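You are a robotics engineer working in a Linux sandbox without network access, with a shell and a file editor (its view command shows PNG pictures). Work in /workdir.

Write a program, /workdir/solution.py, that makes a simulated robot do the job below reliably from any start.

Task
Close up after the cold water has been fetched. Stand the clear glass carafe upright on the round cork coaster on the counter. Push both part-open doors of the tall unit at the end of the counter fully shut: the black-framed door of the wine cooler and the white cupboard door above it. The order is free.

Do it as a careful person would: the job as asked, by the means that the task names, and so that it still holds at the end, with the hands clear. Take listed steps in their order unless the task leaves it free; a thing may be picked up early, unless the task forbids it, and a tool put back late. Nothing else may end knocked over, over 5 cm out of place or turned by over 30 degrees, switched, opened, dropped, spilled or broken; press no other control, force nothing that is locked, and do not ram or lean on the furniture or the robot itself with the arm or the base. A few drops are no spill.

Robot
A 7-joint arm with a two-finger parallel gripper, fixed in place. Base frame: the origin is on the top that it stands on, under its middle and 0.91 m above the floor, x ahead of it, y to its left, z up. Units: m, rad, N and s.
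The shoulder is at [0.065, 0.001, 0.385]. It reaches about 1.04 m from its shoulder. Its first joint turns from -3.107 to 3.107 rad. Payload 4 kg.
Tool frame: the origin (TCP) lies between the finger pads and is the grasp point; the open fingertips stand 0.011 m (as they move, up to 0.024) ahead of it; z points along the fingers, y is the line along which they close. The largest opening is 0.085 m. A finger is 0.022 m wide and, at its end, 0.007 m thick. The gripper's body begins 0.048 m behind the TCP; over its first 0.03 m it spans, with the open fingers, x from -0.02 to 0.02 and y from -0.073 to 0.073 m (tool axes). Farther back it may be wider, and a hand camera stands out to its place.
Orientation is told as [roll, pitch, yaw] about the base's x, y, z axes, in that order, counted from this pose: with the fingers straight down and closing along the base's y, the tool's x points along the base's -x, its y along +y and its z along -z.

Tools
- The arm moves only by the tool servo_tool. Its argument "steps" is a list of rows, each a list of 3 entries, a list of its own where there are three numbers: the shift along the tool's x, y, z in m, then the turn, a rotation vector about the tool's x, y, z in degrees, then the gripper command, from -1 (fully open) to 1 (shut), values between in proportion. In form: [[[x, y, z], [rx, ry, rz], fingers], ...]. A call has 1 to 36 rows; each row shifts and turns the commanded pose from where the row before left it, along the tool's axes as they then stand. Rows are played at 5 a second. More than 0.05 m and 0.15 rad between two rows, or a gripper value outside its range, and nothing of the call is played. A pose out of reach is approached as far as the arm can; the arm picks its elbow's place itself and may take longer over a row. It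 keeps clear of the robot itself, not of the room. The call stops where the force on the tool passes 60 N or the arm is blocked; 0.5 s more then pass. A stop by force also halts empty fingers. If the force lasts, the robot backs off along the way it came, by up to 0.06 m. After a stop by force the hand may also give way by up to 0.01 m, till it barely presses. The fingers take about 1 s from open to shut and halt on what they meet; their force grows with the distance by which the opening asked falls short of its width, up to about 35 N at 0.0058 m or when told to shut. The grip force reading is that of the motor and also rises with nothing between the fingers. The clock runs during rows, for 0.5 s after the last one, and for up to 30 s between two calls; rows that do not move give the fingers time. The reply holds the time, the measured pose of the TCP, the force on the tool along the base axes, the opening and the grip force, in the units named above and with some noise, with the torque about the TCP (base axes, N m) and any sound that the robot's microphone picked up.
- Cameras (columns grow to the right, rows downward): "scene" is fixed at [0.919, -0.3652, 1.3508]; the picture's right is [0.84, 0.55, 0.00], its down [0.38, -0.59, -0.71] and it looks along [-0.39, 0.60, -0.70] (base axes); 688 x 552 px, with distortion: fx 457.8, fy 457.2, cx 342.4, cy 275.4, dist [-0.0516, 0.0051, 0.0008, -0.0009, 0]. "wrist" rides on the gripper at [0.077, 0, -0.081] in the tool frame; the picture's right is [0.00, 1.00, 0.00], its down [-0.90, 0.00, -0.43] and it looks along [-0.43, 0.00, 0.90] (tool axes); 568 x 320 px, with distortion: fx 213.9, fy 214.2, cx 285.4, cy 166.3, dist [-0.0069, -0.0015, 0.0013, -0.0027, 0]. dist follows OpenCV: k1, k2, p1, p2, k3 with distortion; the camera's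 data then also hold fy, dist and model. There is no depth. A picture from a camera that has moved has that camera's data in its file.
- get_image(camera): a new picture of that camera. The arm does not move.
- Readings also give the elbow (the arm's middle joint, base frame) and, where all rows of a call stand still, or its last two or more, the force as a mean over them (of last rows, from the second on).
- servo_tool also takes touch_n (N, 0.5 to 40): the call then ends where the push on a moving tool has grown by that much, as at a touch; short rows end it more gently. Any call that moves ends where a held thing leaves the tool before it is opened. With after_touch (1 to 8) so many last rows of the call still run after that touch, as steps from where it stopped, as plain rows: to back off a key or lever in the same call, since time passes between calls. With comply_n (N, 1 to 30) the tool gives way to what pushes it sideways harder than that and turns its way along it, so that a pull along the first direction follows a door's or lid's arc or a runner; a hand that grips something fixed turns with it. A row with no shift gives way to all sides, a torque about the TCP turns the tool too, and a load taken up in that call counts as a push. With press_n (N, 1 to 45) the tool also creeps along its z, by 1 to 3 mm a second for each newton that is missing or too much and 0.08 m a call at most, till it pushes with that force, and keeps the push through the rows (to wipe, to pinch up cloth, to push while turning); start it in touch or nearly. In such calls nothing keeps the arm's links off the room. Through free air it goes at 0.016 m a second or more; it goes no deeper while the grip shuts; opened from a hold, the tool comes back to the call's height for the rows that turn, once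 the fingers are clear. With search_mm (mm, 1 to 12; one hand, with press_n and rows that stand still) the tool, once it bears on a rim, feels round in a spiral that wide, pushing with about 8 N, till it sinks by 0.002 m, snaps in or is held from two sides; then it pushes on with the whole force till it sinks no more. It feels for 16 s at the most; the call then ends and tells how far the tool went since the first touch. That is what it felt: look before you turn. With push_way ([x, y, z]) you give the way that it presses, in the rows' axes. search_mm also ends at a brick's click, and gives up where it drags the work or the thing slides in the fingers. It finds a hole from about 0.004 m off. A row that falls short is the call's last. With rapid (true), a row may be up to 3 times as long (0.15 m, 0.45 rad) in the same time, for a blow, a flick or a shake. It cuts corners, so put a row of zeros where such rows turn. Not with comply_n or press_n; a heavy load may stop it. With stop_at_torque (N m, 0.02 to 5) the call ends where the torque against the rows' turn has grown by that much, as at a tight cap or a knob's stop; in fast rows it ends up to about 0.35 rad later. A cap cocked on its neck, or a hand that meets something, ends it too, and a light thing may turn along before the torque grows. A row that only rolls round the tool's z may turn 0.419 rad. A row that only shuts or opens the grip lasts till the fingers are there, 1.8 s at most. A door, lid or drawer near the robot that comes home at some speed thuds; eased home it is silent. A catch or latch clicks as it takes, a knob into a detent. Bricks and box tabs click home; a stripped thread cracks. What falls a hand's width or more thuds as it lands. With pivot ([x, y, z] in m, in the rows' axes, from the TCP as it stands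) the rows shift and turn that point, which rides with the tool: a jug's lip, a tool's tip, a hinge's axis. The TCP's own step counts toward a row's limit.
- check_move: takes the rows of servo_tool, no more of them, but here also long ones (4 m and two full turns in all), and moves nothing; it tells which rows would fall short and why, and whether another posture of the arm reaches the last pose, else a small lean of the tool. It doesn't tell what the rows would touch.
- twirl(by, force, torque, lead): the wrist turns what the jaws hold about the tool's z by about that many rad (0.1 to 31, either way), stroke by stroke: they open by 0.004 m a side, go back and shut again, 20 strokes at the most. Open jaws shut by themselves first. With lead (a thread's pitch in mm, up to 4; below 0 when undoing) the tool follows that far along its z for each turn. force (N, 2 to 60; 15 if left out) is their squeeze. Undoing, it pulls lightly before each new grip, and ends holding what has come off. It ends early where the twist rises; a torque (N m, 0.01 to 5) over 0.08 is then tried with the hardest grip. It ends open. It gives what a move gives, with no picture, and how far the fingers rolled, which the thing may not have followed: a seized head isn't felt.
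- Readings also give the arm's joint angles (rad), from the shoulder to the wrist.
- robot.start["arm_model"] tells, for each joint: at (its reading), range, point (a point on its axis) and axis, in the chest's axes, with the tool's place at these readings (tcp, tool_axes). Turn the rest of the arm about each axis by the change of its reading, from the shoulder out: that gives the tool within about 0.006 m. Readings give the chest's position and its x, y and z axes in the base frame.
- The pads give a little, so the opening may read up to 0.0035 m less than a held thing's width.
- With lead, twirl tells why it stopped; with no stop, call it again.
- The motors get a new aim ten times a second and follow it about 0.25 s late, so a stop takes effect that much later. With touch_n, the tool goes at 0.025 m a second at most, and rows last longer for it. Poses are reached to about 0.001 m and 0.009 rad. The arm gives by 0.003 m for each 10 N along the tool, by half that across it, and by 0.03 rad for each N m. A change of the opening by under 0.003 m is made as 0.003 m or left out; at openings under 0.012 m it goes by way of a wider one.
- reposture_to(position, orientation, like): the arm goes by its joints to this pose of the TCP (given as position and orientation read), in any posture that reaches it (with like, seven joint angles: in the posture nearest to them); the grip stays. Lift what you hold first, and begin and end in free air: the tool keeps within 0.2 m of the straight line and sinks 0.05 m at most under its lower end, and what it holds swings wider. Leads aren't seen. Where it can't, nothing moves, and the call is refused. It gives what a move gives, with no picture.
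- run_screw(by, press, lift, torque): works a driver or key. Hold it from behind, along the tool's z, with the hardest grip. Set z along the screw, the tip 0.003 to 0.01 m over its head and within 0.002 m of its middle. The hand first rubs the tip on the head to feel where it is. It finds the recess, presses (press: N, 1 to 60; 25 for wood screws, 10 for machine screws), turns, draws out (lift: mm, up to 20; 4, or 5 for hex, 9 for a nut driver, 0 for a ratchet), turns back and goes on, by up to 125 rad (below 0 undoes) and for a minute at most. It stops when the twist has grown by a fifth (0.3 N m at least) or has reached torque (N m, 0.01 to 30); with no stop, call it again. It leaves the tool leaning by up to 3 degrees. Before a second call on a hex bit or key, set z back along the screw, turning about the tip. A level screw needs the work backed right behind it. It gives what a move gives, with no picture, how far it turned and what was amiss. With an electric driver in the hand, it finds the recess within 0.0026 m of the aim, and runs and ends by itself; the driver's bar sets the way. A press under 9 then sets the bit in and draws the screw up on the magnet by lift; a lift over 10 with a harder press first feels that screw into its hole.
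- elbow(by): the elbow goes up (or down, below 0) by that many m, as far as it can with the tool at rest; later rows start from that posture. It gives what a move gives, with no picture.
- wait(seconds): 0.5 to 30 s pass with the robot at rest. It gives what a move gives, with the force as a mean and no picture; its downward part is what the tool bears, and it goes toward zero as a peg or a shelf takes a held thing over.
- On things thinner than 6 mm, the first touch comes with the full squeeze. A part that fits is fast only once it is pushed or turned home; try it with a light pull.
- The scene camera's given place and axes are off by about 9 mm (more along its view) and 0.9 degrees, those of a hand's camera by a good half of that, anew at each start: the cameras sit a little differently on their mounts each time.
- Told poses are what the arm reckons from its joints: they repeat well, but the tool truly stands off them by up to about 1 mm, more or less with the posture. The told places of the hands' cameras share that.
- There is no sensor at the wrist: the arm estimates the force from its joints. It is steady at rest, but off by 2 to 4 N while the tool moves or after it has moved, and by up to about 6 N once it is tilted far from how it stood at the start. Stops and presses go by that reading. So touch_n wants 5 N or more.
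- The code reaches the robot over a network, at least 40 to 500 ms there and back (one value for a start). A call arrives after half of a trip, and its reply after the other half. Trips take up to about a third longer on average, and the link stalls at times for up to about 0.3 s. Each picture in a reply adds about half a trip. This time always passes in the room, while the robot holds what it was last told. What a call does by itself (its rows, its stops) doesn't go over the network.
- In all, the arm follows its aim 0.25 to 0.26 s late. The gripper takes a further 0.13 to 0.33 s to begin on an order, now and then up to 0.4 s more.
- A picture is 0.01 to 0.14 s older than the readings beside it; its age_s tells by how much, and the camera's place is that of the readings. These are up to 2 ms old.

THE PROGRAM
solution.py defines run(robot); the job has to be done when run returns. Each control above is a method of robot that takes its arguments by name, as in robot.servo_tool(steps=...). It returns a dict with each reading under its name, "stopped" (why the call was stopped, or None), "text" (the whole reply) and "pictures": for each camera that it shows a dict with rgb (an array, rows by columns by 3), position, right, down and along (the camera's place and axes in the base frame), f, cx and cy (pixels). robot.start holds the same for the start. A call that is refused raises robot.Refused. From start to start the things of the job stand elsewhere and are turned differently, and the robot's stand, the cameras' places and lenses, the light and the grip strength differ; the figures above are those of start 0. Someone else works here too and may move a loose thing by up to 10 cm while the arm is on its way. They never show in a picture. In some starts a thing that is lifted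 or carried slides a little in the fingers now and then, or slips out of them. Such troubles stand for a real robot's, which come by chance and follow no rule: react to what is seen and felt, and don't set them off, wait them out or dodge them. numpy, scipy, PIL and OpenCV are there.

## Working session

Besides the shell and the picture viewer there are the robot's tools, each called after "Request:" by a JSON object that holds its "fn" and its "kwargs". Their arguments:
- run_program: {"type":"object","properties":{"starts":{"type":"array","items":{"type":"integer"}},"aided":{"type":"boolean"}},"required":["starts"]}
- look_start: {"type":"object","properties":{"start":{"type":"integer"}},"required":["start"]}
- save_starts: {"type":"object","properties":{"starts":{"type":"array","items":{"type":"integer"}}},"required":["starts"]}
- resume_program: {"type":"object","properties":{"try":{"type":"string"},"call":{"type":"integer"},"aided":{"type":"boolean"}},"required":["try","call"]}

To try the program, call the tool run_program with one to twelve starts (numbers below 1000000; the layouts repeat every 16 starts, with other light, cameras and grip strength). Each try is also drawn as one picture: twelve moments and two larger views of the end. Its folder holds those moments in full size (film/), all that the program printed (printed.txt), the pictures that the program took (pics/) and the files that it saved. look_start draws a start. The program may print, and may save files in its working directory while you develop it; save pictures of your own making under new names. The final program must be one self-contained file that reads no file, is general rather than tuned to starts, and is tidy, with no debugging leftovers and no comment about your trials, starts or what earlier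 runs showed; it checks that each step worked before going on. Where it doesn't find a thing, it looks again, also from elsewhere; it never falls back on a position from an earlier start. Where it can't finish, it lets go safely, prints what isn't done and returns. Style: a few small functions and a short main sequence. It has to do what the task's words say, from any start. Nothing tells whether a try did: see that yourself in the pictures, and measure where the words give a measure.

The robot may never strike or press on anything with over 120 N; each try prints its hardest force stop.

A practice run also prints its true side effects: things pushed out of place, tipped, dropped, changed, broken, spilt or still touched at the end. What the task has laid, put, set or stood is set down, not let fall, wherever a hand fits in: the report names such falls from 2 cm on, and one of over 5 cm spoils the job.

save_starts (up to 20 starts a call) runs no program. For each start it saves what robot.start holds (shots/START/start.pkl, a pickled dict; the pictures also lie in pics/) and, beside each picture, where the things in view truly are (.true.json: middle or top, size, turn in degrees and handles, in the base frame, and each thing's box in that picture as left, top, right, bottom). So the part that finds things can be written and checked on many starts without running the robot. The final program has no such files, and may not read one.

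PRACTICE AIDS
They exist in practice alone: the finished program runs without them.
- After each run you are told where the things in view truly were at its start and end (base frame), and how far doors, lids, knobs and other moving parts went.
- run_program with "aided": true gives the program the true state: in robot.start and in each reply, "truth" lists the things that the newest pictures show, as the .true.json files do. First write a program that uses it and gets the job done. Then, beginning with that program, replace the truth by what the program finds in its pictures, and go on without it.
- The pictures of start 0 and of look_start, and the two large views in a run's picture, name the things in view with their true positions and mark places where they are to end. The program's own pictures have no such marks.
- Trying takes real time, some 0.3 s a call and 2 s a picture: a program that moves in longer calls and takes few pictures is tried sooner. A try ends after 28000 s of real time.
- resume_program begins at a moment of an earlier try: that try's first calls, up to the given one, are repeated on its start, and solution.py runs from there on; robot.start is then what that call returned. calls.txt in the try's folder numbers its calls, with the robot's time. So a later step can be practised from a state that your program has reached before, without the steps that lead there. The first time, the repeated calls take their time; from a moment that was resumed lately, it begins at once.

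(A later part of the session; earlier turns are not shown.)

View /workdir/dev/m_scene0.png

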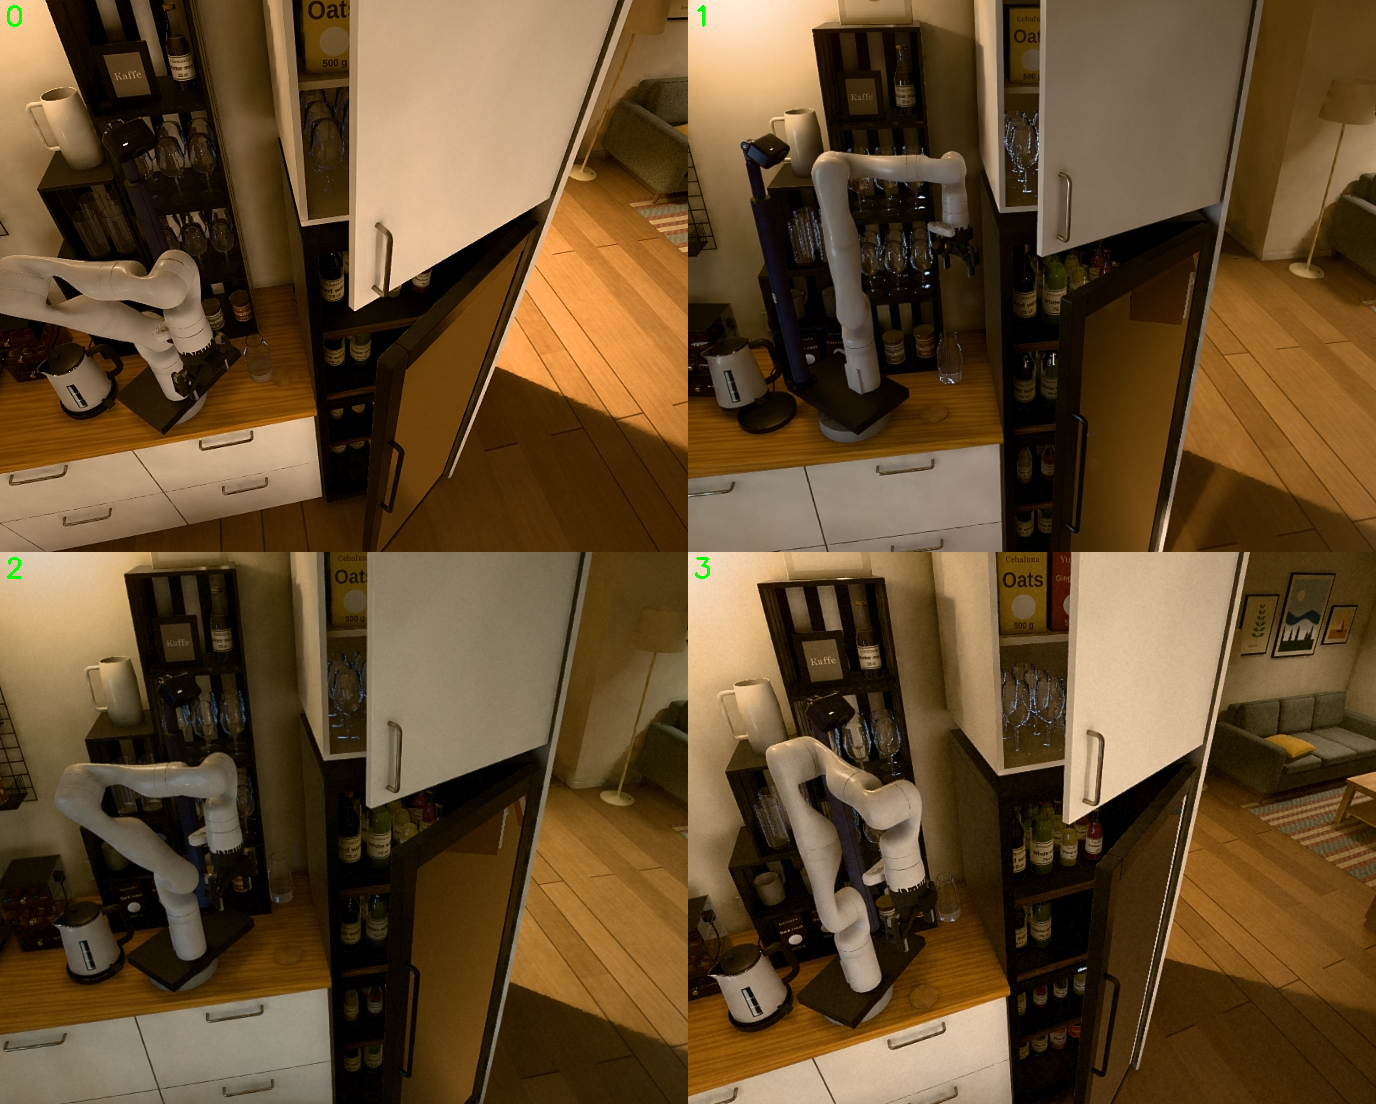

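View /workdir/dev/m_scene1.png

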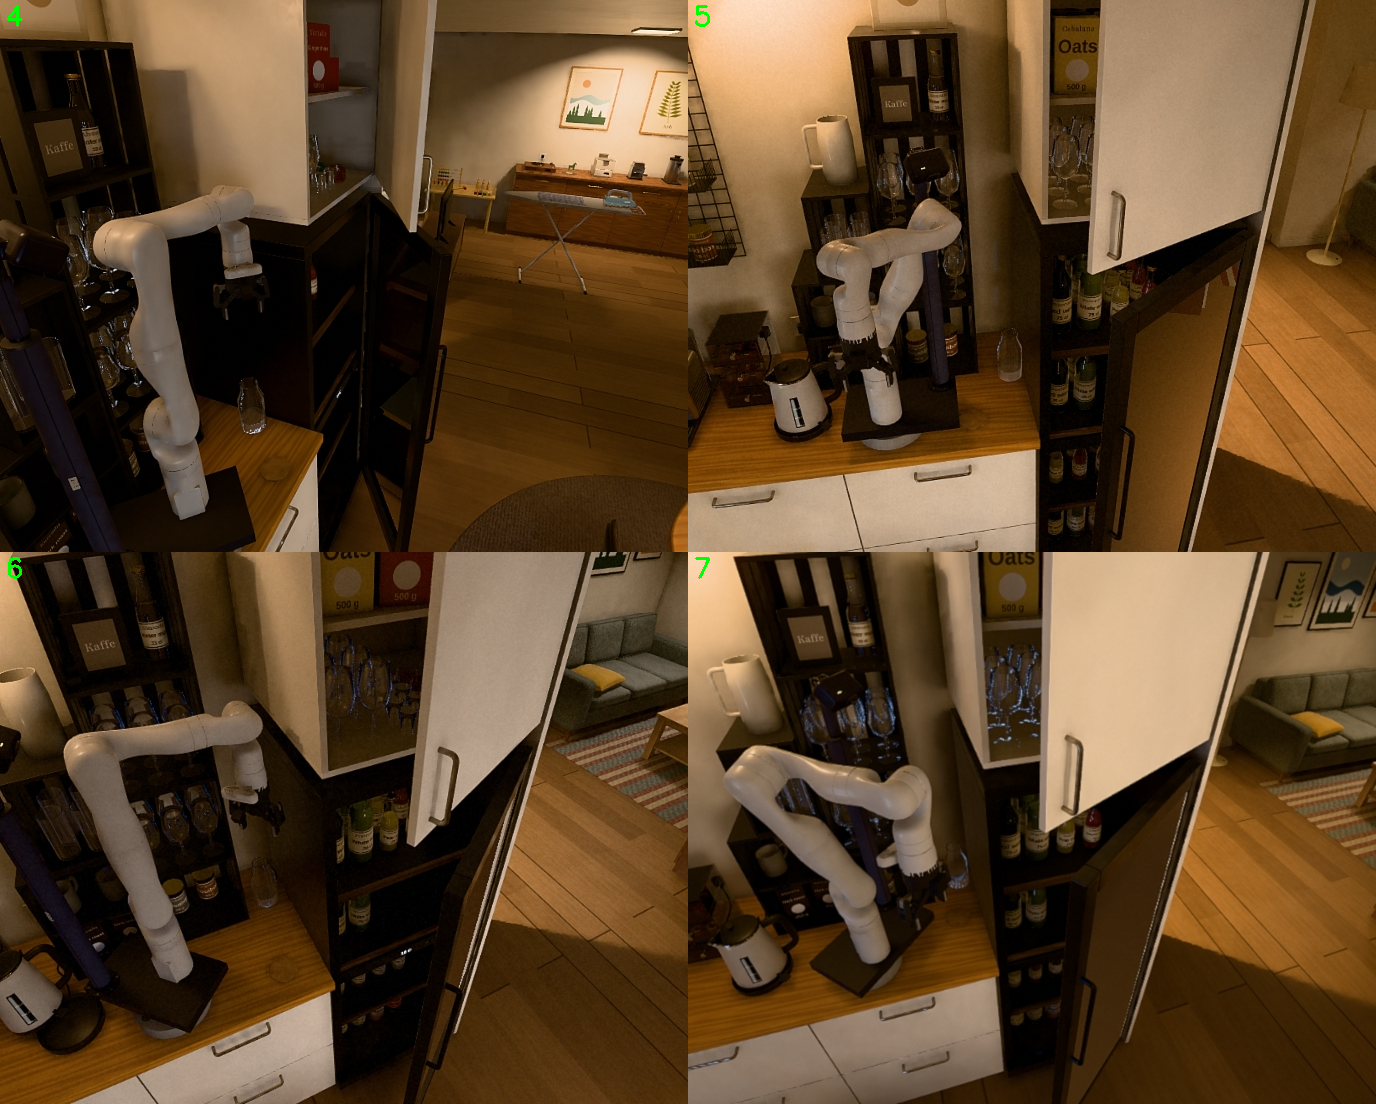

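View /workdir/dev/m_scene2.png

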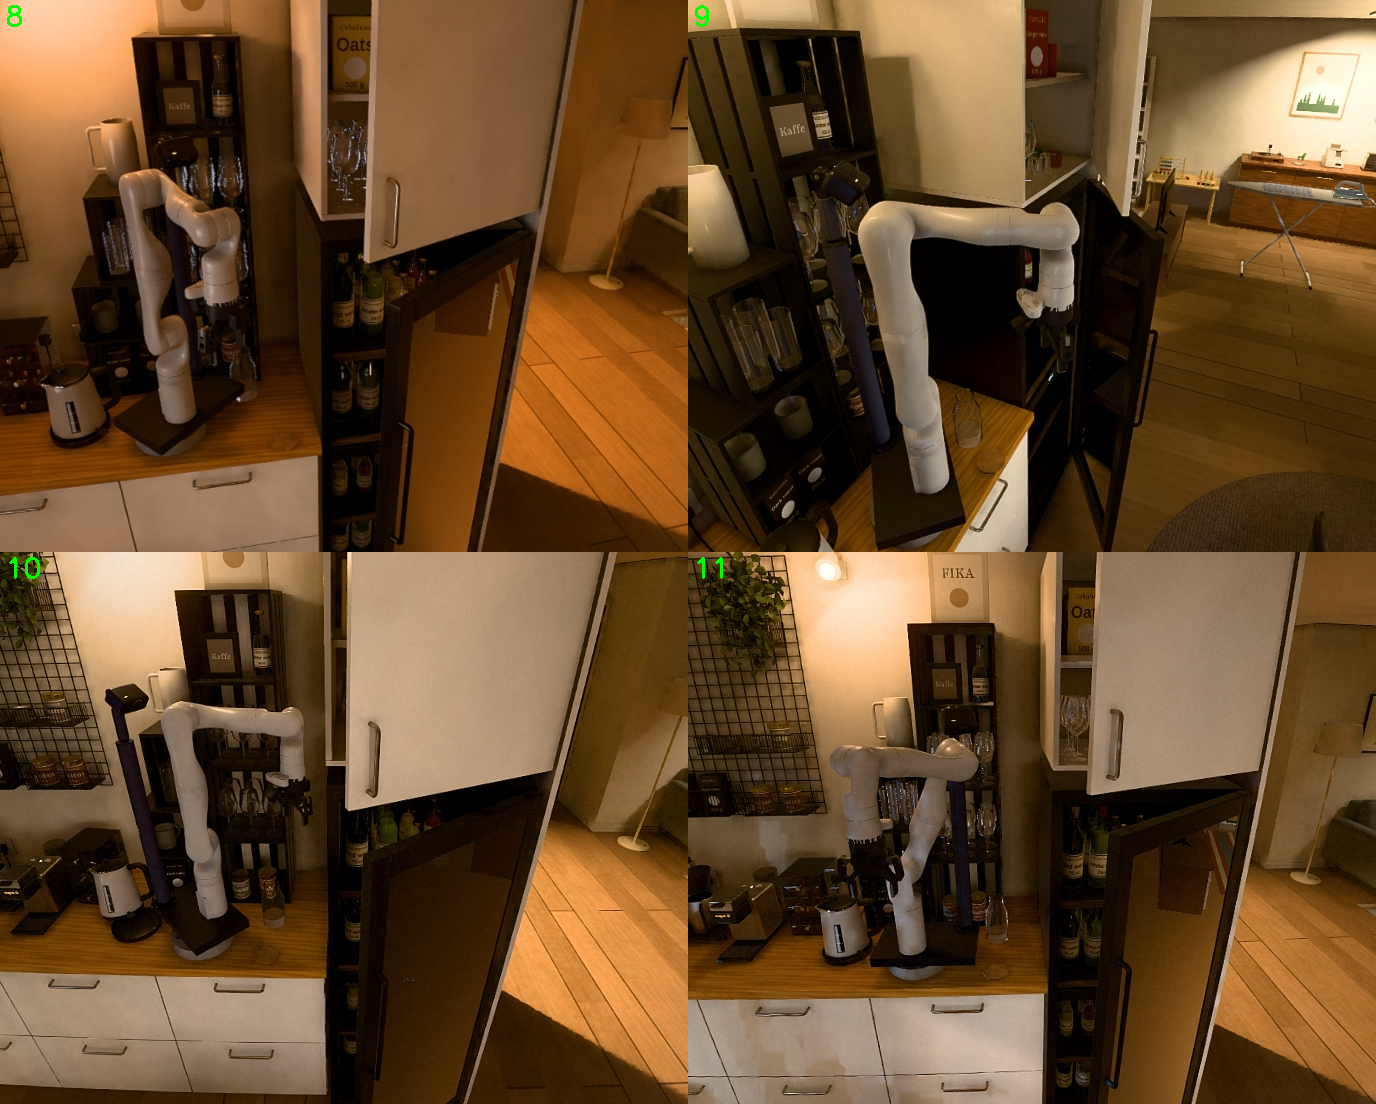

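View /workdir/dev/m_scene3.png

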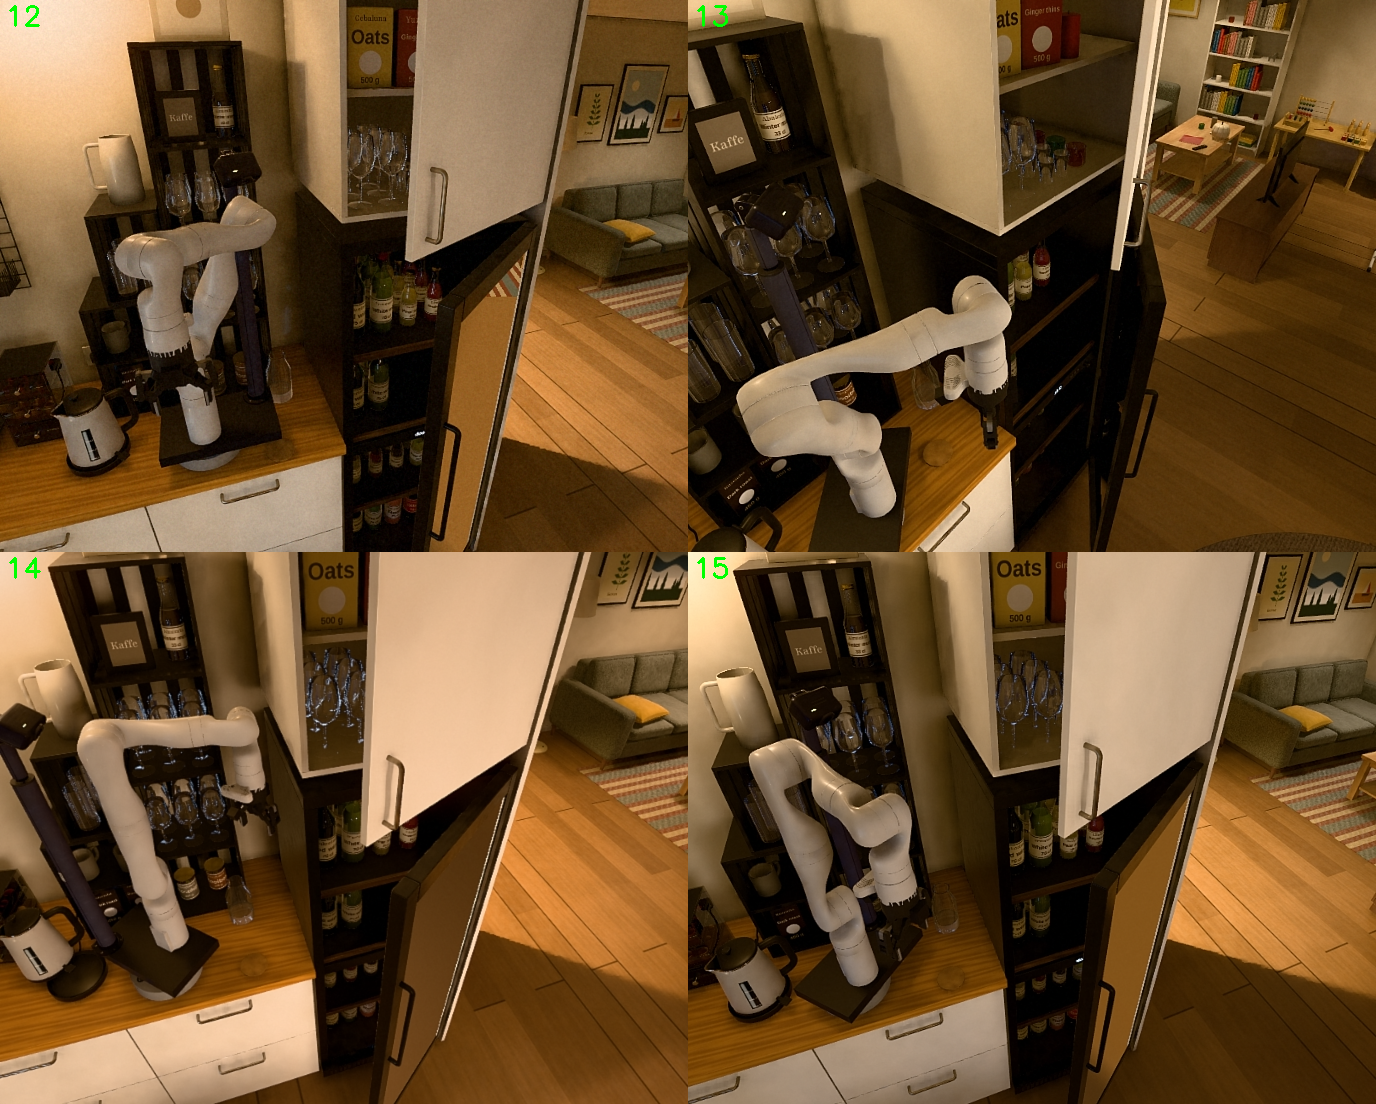

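View /workdir/dev/m_wrist.png

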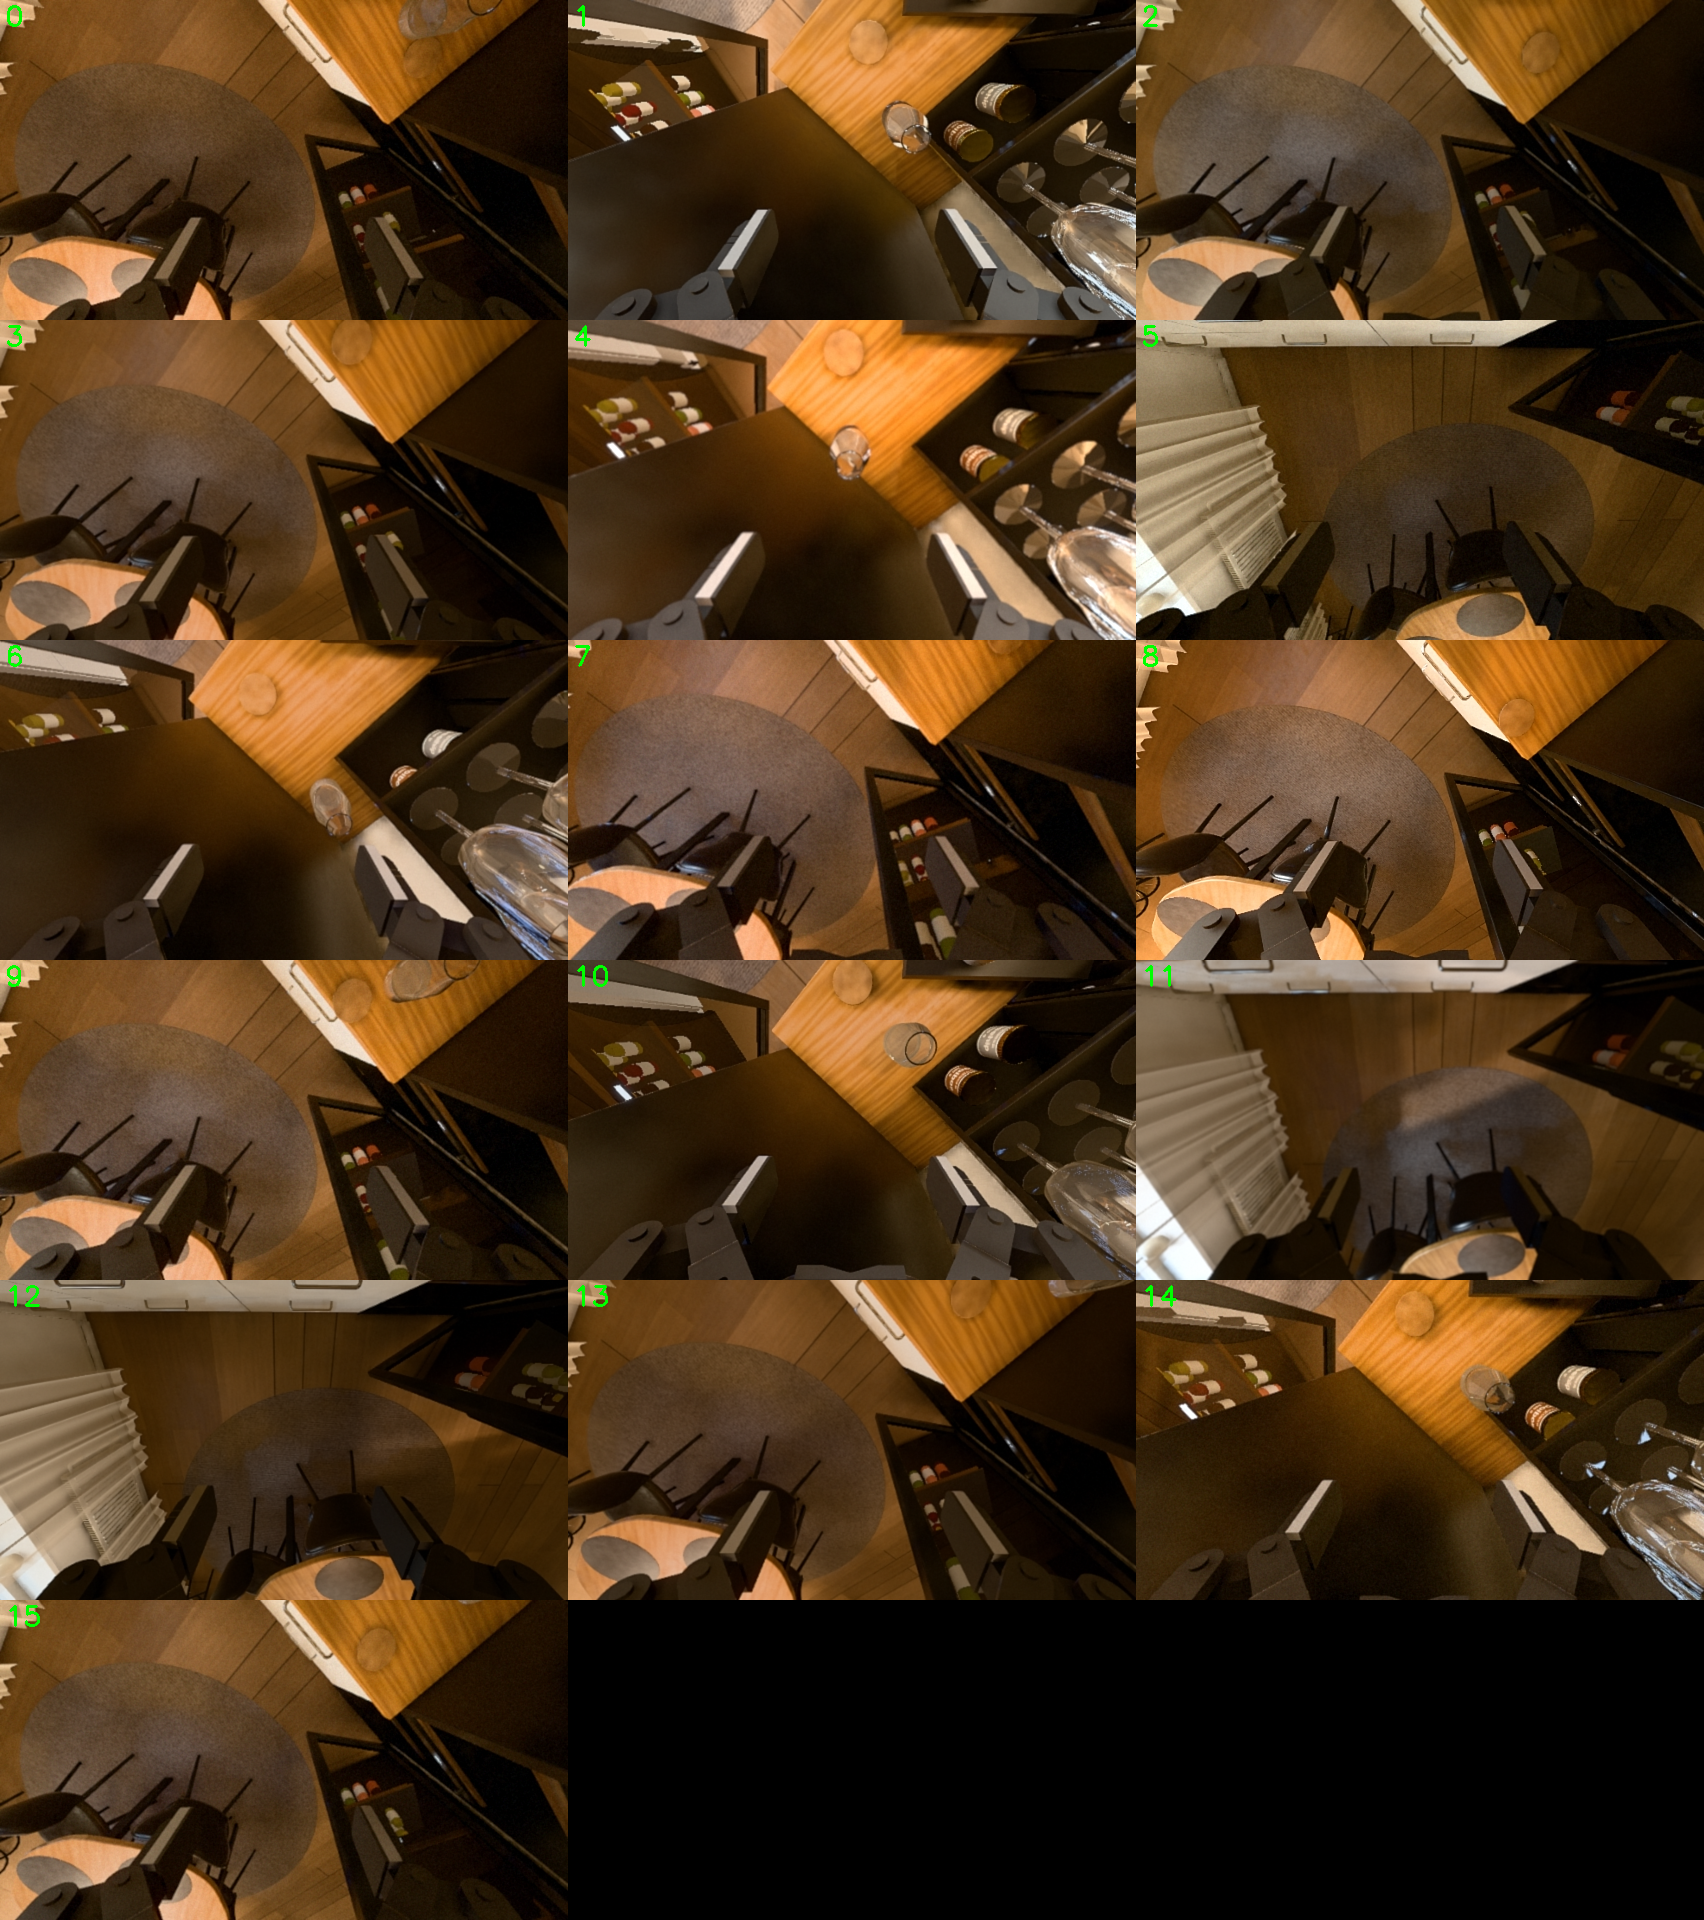

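```bash
cd /workdir; cat > dev/tr.py <<'E'
import pickle,json,numpy as np,sys
for s in (map(int,sys.argv[1:]) if len(sys.argv)>1 else range(16)):
    d=pickle.load(open(f'shots/{s}/start.pkl','rb'))
    T={}
    for c in ['scene','wrist']:
        for t in json.load(open(f'shots/{s}/pics/000_{c}.true.json'))['things']: T[t['name']]=t
    print(s,'tcp',d['position'],d['orientation'],'chest',d['chest position'],'cam',d['pictures']['scene']['position'],d['pictures']['scene']['along'], d['joint angles'])
    for n,t in T.items():
        if 'pivot' in t: print('   ',n,t['centre'],'h',t['handles'],'p',t['pivot'],t['now'],t['axis'])
        else: print('   ',n,t['centre'],t['size'],t['yaw'])
E
python3 dev/tr.py
```

```text
0 tcp [0.368, -0.0621, 0.4898] [-0.003, -0.002, 0.0] chest [-0.0, 0.0, 0.3849] cam [ 0.919  -0.3652  1.3508] [-0.3891  0.597  -0.7016] [1.679, -0.529, 1.194, 1.62, 0.497, 1.714, 2.679]
    soda carafe [0.187, 0.231, 0.093] [0.086, 0.086, 0.186] -80.0
    cork coaster [0.267, 0.264, 0.004] [0.09, 0.09, 0.007] -9.0
    high cupboard door [0.731, 0.382, 1.025] h [[0.683, 0.13, 0.83]] p [0.84, 0.656, 0.72] 25.0 [0.0, 0.0, 1.0]
    wine cooler door [0.775, 0.358, -0.079] h [[0.777, 0.09, 0.14]] p [0.839, 0.642, -0.81] 35.0 [0.0, 0.0, 1.0]
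1 tcp [0.2832, -0.2234, 0.4896] [0.0, 0.0, 0.002] chest [-0.0001, -0.0001, 0.3848] cam [-0.7882 -1.2349  1.2601] [ 0.721   0.5059 -0.4735] [-0.744, 0.002, 0.047, 1.59, -0.002, 1.55, -2.349]
    soda carafe [0.333, -0.11, 0.093] [0.086, 0.086, 0.186] 17.0
    cork coaster [0.163, -0.191, 0.004] [0.09, 0.09, 0.007] -18.0
    high cupboard door [0.382, -0.731, 1.025] h [[0.13, -0.683, 0.83]] p [0.656, -0.84, 0.72] 25.0 [0.0, 0.0, 1.0]
    wine cooler door [0.358, -0.775, -0.079] h [[0.09, -0.777, 0.14]] p [0.642, -0.839, -0.81] 35.0 [0.0, 0.0, 1.0]
    red wine bottle [0.515, -0.28, 0.412] [0.074, 0.074, 0.3] -51.0
    wine glass [0.368, 0.141, 0.392] [0.076, 0.076, 0.18] -45.0
    white wine bottle [0.65, -0.28, 0.412] [0.074, 0.074, 0.3] -43.0
2 tcp [0.3668, -0.0651, 0.4893] [0.0, -0.001, -0.002] chest [-0.0002, 0.0, 0.3848] cam [ 1.1547 -0.7435  1.2819] [-0.4924  0.7064 -0.5084] [1.681, -0.546, 1.183, 1.621, 0.508, 1.724, 2.67]
    soda carafe [0.037, 0.45, 0.093] [0.086, 0.086, 0.186] 125.0
    cork coaster [0.255, 0.222, 0.004] [0.09, 0.09, 0.007] 42.0
    high cupboard door [0.731, 0.382, 1.025] h [[0.683, 0.13, 0.83]] p [0.84, 0.656, 0.72] 25.0 [0.0, 0.0, 1.0]
    wine cooler door [0.775, 0.358, -0.079] h [[0.777, 0.09, 0.14]] p [0.839, 0.642, -0.81] 35.0 [0.0, 0.0, 1.0]
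3 tcp [0.3646, -0.0744, 0.4896] [0.0, 0.0, 0.0] chest [-0.0001, 0.0001, 0.3848] cam [ 0.8688 -0.6082  1.1686] [-0.3453  0.7845 -0.515 ] [-0.173, -0.003, 0.07, 1.595, 0.0, 1.55, -2.897]
    soda carafe [0.074, 0.429, 0.093] [0.086, 0.086, 0.186] -122.0
    cork coaster [0.199, 0.078, 0.004] [0.09, 0.09, 0.007] 26.0
    high cupboard door [0.731, 0.382, 1.025] h [[0.683, 0.13, 0.83]] p [0.84, 0.656, 0.72] 25.0 [0.0, 0.0, 1.0]
    wine cooler door [0.775, 0.358, -0.079] h [[0.777, 0.09, 0.14]] p [0.839, 0.642, -0.81] 35.0 [0.0, 0.0, 1.0]
4 tcp [0.2813, -0.2258, 0.4893] [0.0, 0.0, -0.002] chest [0.0003, -0.0001, 0.3848] cam [-0.7252 -0.0588  1.0948] [ 0.8104 -0.3653 -0.458 ] [-0.747, 0.003, 0.054, 1.59, 0.0, 1.55, -2.342]
    soda carafe [0.344, -0.228, 0.093] [0.086, 0.086, 0.186] -9.0
    cork coaster [0.147, -0.243, 0.004] [0.09, 0.09, 0.007] 115.0
    high cupboard door [0.382, -0.731, 1.025] h [[0.13, -0.683, 0.83]] p [0.656, -0.84, 0.72] 25.0 [0.0, 0.0, 1.0]
    wine cooler door [0.358, -0.775, -0.079] h [[0.09, -0.777, 0.14]] p [0.642, -0.839, -0.81] 35.0 [0.0, 0.0, 1.0]
    wine glass [0.423, -0.468, 0.826] [0.076, 0.076, 0.18] -44.0
5 tcp [0.3712, 0.0212, 0.4895] [0.0, -0.002, 0.0] chest [-0.0, -0.0001, 0.3848] cam [1.364  0.2252 1.3296] [-0.8387  0.1499 -0.5236] [-1.897, -0.508, -1.216, 1.574, -0.483, 1.737, -2.501]
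    soda carafe [-0.176, 0.41, 0.093] [0.086, 0.086, 0.186] -117.0
    cork coaster [0.024, 0.26, 0.004] [0.09, 0.09, 0.007] -65.0
    high cupboard door [0.247, 0.787, 1.025] h [[0.391, 0.575, 0.83]] p [0.13, 1.058, 0.72] 25.0 [0.0, 0.0, 1.0]
    wine cooler door [0.295, 0.801, -0.079] h [[0.486, 0.613, 0.14]] p [0.139, 1.047, -0.81] 35.0 [0.0, 0.0, 1.0]
6 tcp [0.3044, -0.1999, 0.4895] [0.0, 0.0, 0.0] chest [-0.0, 0.0001, 0.3848] cam [-0.5037 -0.7262  1.2806] [ 0.7192  0.2492 -0.6486] [-0.621, 0.002, 0.068, 1.592, 0.0, 1.548, -2.45]
    soda carafe [0.456, -0.083, 0.093] [0.086, 0.086, 0.186] -46.0
    cork coaster [0.209, -0.262, 0.004] [0.09, 0.09, 0.007] 137.0
    high cupboard door [0.382, -0.731, 1.025] h [[0.13, -0.683, 0.83]] p [0.656, -0.84, 0.72] 25.0 [0.0, 0.0, 1.0]
    wine cooler door [0.358, -0.775, -0.079] h [[0.09, -0.777, 0.14]] p [0.642, -0.839, -0.81] 35.0 [0.0, 0.0, 1.0]
    red wine bottle [0.446, -0.345, 0.412] [0.074, 0.074, 0.3] -41.0
    wine glass [0.424, -0.342, 0.826] [0.076, 0.076, 0.18] -55.0
    white wine bottle [0.58, -0.346, 0.412] [0.074, 0.074, 0.3] -39.0
7 tcp [0.3706, -0.034, 0.4892] [0.0, 0.0, 0.0] chest [0.0, -0.0001, 0.3849] cam [ 0.8604 -0.4915  1.2053] [-0.3822  0.7044 -0.5981] [1.538, -0.284, 1.309, 1.623, 0.276, 1.592, 2.909]
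    soda carafe [0.043, 0.453, 0.093] [0.086, 0.086, 0.186] -58.0
    cork coaster [0.149, 0.301, 0.004] [0.09, 0.09, 0.007] 32.0
    high cupboard door [0.695, 0.346, 1.025] h [[0.647, 0.095, 0.83]] p [0.805, 0.621, 0.72] 25.0 [0.0, 0.0, 1.0]
    wine cooler door [0.74, 0.322, -0.079] h [[0.742, 0.054, 0.14]] p [0.804, 0.607, -0.81] 35.0 [0.0, 0.0, 1.0]
8 tcp [0.3652, -0.0705, 0.4894] [0.0, 0.0, 0.002] chest [-0.0001, -0.0, 0.3848] cam [ 1.1725 -0.8285  1.2312] [-0.4911  0.7413 -0.4575] [-0.246, -0.002, -0.016, 1.595, 0.0, 1.55, -2.909]
    soda carafe [0.069, 0.268, 0.093] [0.086, 0.086, 0.186] -45.0
    cork coaster [0.323, 0.166, 0.004] [0.09, 0.09, 0.007] -49.0
    high cupboard door [0.731, 0.382, 1.025] h [[0.683, 0.13, 0.83]] p [0.84, 0.656, 0.72] 25.0 [0.0, 0.0, 1.0]
    wine cooler door [0.775, 0.358, -0.079] h [[0.777, 0.09, 0.14]] p [0.839, 0.642, -0.81] 35.0 [0.0, 0.0, 1.0]
9 tcp [0.364, -0.0753, 0.4891] [0.0, 0.0, 0.0] chest [0.0001, 0.0, 0.3849] cam [ 0.0472 -0.7684  1.1037] [ 0.3061  0.8313 -0.4639] [-0.175, -0.003, 0.072, 1.597, 0.0, 1.55, -2.896]
    soda carafe [0.197, 0.183, 0.093] [0.086, 0.086, 0.186] 149.0
    cork coaster [0.238, 0.076, 0.004] [0.09, 0.09, 0.007] 40.0
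    high cupboard door [0.731, 0.382, 1.025] h [[0.683, 0.13, 0.83]] p [0.84, 0.656, 0.72] 25.0 [0.0, 0.0, 1.0]
    wine cooler door [0.775, 0.358, -0.079] h [[0.777, 0.09, 0.14]] p [0.839, 0.642, -0.81] 35.0 [0.0, 0.0, 1.0]
10 tcp [0.2801, -0.227, 0.489] [0.002, 0.0, -0.002] chest [0.0002, -0.0, 0.3848] cam [-0.4454 -1.1672  1.1096] [ 0.6156  0.6241 -0.4812] [-0.747, 0.003, 0.058, 1.59, 0.0, 1.55, -2.337]
    soda carafe [0.243, -0.11, 0.093] [0.086, 0.086, 0.186] -39.0
    cork coaster [0.117, -0.228, 0.004] [0.09, 0.09, 0.007] 178.0
    high cupboard door [0.382, -0.731, 1.025] h [[0.13, -0.683, 0.83]] p [0.656, -0.84, 0.72] 25.0 [0.0, 0.0, 1.0]
    wine cooler door [0.358, -0.775, -0.079] h [[0.09, -0.777, 0.14]] p [0.642, -0.839, -0.81] 35.0 [0.0, 0.0, 1.0]
    red wine bottle [0.581, -0.211, 0.412] [0.074, 0.074, 0.3] -47.0
    wine glass [0.368, 0.141, 0.392] [0.076, 0.076, 0.18] -45.0
    white wine bottle [0.58, -0.346, 0.412] [0.074, 0.074, 0.3] -39.0
11 tcp [0.3715, 0.0184, 0.4893] [0.0, -0.002, 0.0] chest [0.0001, 0.0001, 0.3847] cam [1.2075 0.3616 0.9607] [-0.9385  0.0505 -0.3417] [-1.895, -0.49, -1.232, 1.573, -0.468, 1.724, -2.513]
    soda carafe [-0.118, 0.282, 0.093] [0.086, 0.086, 0.186] 55.0
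    cork coaster [0.077, 0.283, 0.004] [0.09, 0.09, 0.007] -101.0
    high cupboard door [0.247, 0.787, 1.025] h [[0.391, 0.575, 0.83]] p [0.13, 1.058, 0.72] 25.0 [0.0, 0.0, 1.0]
    wine cooler door [0.295, 0.801, -0.079] h [[0.486, 0.613, 0.14]] p [0.139, 1.047, -0.81] 35.0 [0.0, 0.0, 1.0]
12 tcp [0.3723, 0.0021, 0.4891] [0.0, 0.0, 0.002] chest [0.0, -0.0, 0.3848] cam [1.0992 0.1053 1.0861] [-0.8536  0.2722 -0.4441] [-1.943, -0.48, -1.244, 1.573, -0.457, 1.717, -2.475]
    soda carafe [-0.14, 0.257, 0.093] [0.086, 0.086, 0.186] -13.0
    cork coaster [0.102, 0.209, 0.004] [0.09, 0.09, 0.007] -141.0
    high cupboard door [0.247, 0.737, 1.025] h [[0.391, 0.525, 0.83]] p [0.13, 1.008, 0.72] 25.0 [0.0, 0.0, 1.0]
    wine cooler door [0.295, 0.751, -0.079] h [[0.486, 0.563, 0.14]] p [0.139, 0.997, -0.81] 35.0 [0.0, 0.0, 1.0]
13 tcp [0.3668, -0.0665, 0.4896] [0.0, -0.002, -0.003] chest [0.0, -0.0003, 0.3849] cam [ 0.3955 -0.6311  1.2953] [ 0.0752  0.7907 -0.6075] [1.663, -0.531, 1.192, 1.62, 0.496, 1.714, 2.691]
    soda carafe [0.151, 0.387, 0.093] [0.086, 0.086, 0.186] -164.0
    cork coaster [0.191, 0.185, 0.004] [0.09, 0.09, 0.007] -12.0
    high cupboard door [0.731, 0.382, 1.025] h [[0.683, 0.13, 0.83]] p [0.84, 0.656, 0.72] 25.0 [0.0, 0.0, 1.0]
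    wine cooler door [0.775, 0.358, -0.079] h [[0.777, 0.09, 0.14]] p [0.839, 0.642, -0.81] 35.0 [0.0, 0.0, 1.0]
14 tcp [0.2816, -0.2253, 0.4893] [0.0, 0.0, 0.0] chest [0.0001, 0.0, 0.3847] cam [-0.4838 -0.8841  1.2819] [ 0.6935  0.3543 -0.6273] [-0.745, 0.003, 0.052, 1.59, 0.0, 1.55, -2.342]
    soda carafe [0.295, -0.08, 0.093] [0.086, 0.086, 0.186] 98.0
    cork coaster [0.146, -0.238, 0.004] [0.09, 0.09, 0.007] -56.0
    high cupboard door [0.382, -0.731, 1.025] h [[0.13, -0.683, 0.83]] p [0.656, -0.84, 0.72] 25.0 [0.0, 0.0, 1.0]
    wine cooler door [0.358, -0.775, -0.079] h [[0.09, -0.777, 0.14]] p [0.642, -0.839, -0.81] 35.0 [0.0, 0.0, 1.0]
    red wine bottle [0.446, -0.345, 0.412] [0.074, 0.074, 0.3] -41.0
    wine glass [0.424, -0.342, 0.826] [0.076, 0.076, 0.18] -55.0
    white wine bottle [0.65, -0.28, 0.412] [0.074, 0.074, 0.3] -43.0
15 tcp [0.3653, -0.0702, 0.4894] [0.0, 0.0, 0.0] chest [0.0001, -0.0, 0.3847] cam [ 0.8584 -0.5326  1.2459] [-0.3347  0.7338 -0.5911] [-0.246, -0.002, -0.016, 1.595, 0.0, 1.55, -2.909]
    soda carafe [0.131, 0.334, 0.093] [0.086, 0.086, 0.186] -160.0
    cork coaster [0.263, 0.15, 0.004] [0.09, 0.09, 0.007] 46.0
    high cupboard door [0.731, 0.382, 1.025] h [[0.683, 0.13, 0.83]] p [0.84, 0.656, 0.72] 25.0 [0.0, 0.0, 1.0]
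    wine cooler door [0.775, 0.358, -0.079] h [[0.777, 0.09, 0.14]] p [0.839, 0.642, -0.81] 35.0 [0.0, 0.0, 1.0]
```

```bash
cd /workdir; cat > dev/common.py <<'E'
import pickle,json,numpy as np,cv2
def load(s):
    d=pickle.load(open(f'/workdir/shots/{s}/start.pkl','rb'))
    T={}
    for c in ['scene','wrist']:
        for t in json.load(open(f'/workdir/shots/{s}/pics/000_{c}.true.json'))['things']: T[t['name']]=t
    return d,T
def Rz(a):
    c,s=np.cos(a),np.sin(a); return np.array([[c,-s,0],[s,c,0],[0,0,1.]])
def room(T):
    """room->base: R,t ; room frame = base frame of layout 5"""
    h=T['high cupboard door']; p=np.array(h['pivot']); hd=np.array(h['handles'][0])
    a=np.arctan2(*(hd-p)[1::-1])-np.radians(h['now']-25)-np.arctan2(0.575-1.058,0.391-0.13)
    a=np.radians(round(np.degrees(a)/5)*5)
    R=Rz(a); t=p-R@np.array([0.13,1.058,0.72])
    return R,t,a
def project(p,P):
    P=np.asarray(P,float)-p['position']
    z=P@p['along']; x=P@p['right']/z; y=P@p['down']/z
    k1,k2,p1,p2,k3=p['dist']; r=x*x+y*y
    g=1+k1*r+k2*r*r+k3*r**3
    return np.stack([p['cx']+p['f']*(x*g+2*p1*x*y+p2*(r+2*x*x)),p['cy']+p['fy']*(y*g+p1*(r+2*y*y)+2*p2*x*y)],-1),z
def ray(p,uv):
    K=np.array([[p['f'],0,p['cx']],[0,p['fy'],p['cy']],[0,0,1]])
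    n=cv2.undistortPoints(np.array(uv,float).reshape(-1,1,2),K,np.array(p['dist'],float)).reshape(-1,2)
    return n[:,:1]*p['right']+n[:,1:]*p['down']+p['along']
def gam(im,g=0.55): return (255*(im/255.)**g).astype(np.uint8)
E
cat > dev/a.py <<'E'
from common import *
tiles=[]
for s in range(16):
    d,T=load(s); R,t,a=room(T)
    f=lambda P:np.round(R.T@(np.array(P)-t),3)
    print(s,np.degrees(a).round(),'robot',f([0,0,0]),'carafe',f(T['soda carafe']['centre']),'coaster',f(T['cork coaster']['centre']),'cam',f(d['pictures']['scene']['position']),'tcp',f(d['position']),'elbow',f(d['elbow']), d['pictures']['wrist']['f'], d['pictures']['wrist']['rgb'].shape, d['pictures']['scene']['f'])
    if s in (1,4,6,10,14,9):
        p=d['pictures']['wrist']; uv,_=project(p,T['soda carafe']['centre'])
        im=cv2.getRectSubPix(p['rgb'],(110,110),tuple(map(float,uv)))
        tiles.append(cv2.resize(im[:,:,::-1],None,fx=4.5,fy=4.5,interpolation=cv2.INTER_CUBIC))
cv2.imwrite('/workdir/dev/z.png',np.vstack([np.hstack(tiles[:3]),np.hstack(tiles[3:])]))
d,T=load(4); cv2.imwrite('/workdir/dev/z2.png',cv2.resize(gam(d['pictures']['scene']['rgb'][150:,:400,::-1]),None,fx=3,fy=3,interpolation=cv2.INTER_CUBIC))
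E
cd dev; python3 a.py
```

```text
0 -45.0 robot [-0.  0.  0.] carafe [-0.031  0.296  0.093] coaster [0.002 0.376 0.004] cam [0.908 0.392 1.351] tcp [0.304 0.216 0.49 ] elbow [ 0.21  -0.08   0.751] 213.9 (320, 568, 3) 457.8
1 225.0 robot [-0.  0.  0.] carafe [-0.158  0.313  0.093] coaster [0.02  0.25  0.004] cam [1.43  0.316 1.26 ] tcp [-0.042  0.358  0.49 ] elbow [-0.037  0.044  0.806] 213.9 (320, 568, 3) 563.4
2 -45.0 robot [-0.  0.  0.] carafe [-0.292  0.345  0.093] coaster [0.023 0.337 0.004] cam [1.342 0.291 1.282] tcp [0.305 0.214 0.489] elbow [ 0.215 -0.083  0.748] 213.9 (320, 568, 3) 542.1
3 -45.0 robot [-0.  0.  0.] carafe [-0.251  0.356  0.093] coaster [0.085 0.196 0.004] cam [1.044 0.184 1.169] tcp [0.31  0.205 0.49 ] elbow [0.045 0.038 0.806] 213.9 (320, 568, 3) 444.7
4 225.0 robot [-0.  0.  0.] carafe [-0.082  0.405  0.093] coaster [0.068 0.276 0.004] cam [ 0.554 -0.471  1.095] tcp [-0.039  0.359  0.489] elbow [-0.037  0.044  0.806] 213.9 (320, 568, 3) 425.3
5 0.0 robot [0. 0. 0.] carafe [-0.176  0.41   0.093] coaster [0.024 0.26  0.004] cam [1.364 0.225 1.33 ] tcp [0.371 0.021 0.49 ] elbow [0.118 0.202 0.749] 213.9 (320, 568, 3) 569.6
6 225.0 robot [-0.  0.  0.] carafe [-0.264  0.381  0.093] coaster [0.037 0.333 0.004] cam [0.87  0.157 1.281] tcp [-0.074  0.357  0.49 ] elbow [-0.038  0.045  0.806] 213.9 (320, 568, 3) 469.6
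7 -45.0 robot [-0.    0.05  0.  ] carafe [-0.29   0.4    0.093] coaster [-0.108  0.368  0.004] cam [0.956 0.311 1.205] tcp [0.286 0.288 0.489] elbow [0.127 0.016 0.79 ] 213.9 (320, 568, 3) 425.3
8 -45.0 robot [-0.  0.  0.] carafe [-0.141  0.238  0.093] coaster [0.111 0.346 0.004] cam [1.415 0.243 1.231] tcp [0.308 0.209 0.489] elbow [0.044 0.038 0.806] 213.9 (320, 568, 3) 556.8
9 -45.0 robot [-0.  0.  0.] carafe [0.01  0.269 0.093] coaster [0.114 0.222 0.004] cam [ 0.577 -0.51   1.104] tcp [0.311 0.204 0.489] elbow [0.045 0.038 0.806] 213.9 (320, 568, 3) 426.5
10 225.0 robot [-0.  0.  0.] carafe [-0.094  0.25   0.093] coaster [0.078 0.244 0.004] cam [1.14  0.511 1.11 ] tcp [-0.038  0.359  0.489] elbow [-0.038  0.045  0.806] 213.9 (320, 568, 3) 417.8
11 0.0 robot [0. 0. 0.] carafe [-0.118  0.282  0.093] coaster [0.077 0.283 0.004] cam [1.208 0.362 0.961] tcp [0.372 0.018 0.489] elbow [0.116 0.196 0.753] 213.9 (320, 568, 3) 402.1
12 0.0 robot [0.   0.05 0.  ] carafe [-0.14   0.307  0.093] coaster [0.102 0.259 0.004] cam [1.099 0.155 1.086] tcp [0.372 0.052 0.489] elbow [0.123 0.239 0.755] 213.9 (320, 568, 3) 436.5
13 -45.0 robot [-0.  0.  0.] carafe [-0.167  0.381  0.093] coaster [0.004 0.266 0.004] cam [ 0.726 -0.166  1.295] tcp [0.306 0.213 0.49 ] elbow [ 0.208 -0.083  0.751] 213.9 (320, 568, 3) 474.5
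14 225.0 robot [-0.  0.  0.] carafe [-0.152  0.265  0.093] coaster [0.065 0.272 0.004] cam [0.967 0.283 1.282] tcp [-0.04   0.359  0.489] elbow [-0.037  0.045  0.806] 213.9 (320, 568, 3) 452.2
15 -45.0 robot [-0.  0.  0.] carafe [-0.144  0.329  0.093] coaster [0.08  0.292 0.004] cam [0.983 0.231 1.246] tcp [0.308 0.209 0.489] elbow [0.044 0.038 0.806] 213.9 (320, 568, 3) 449.2
```

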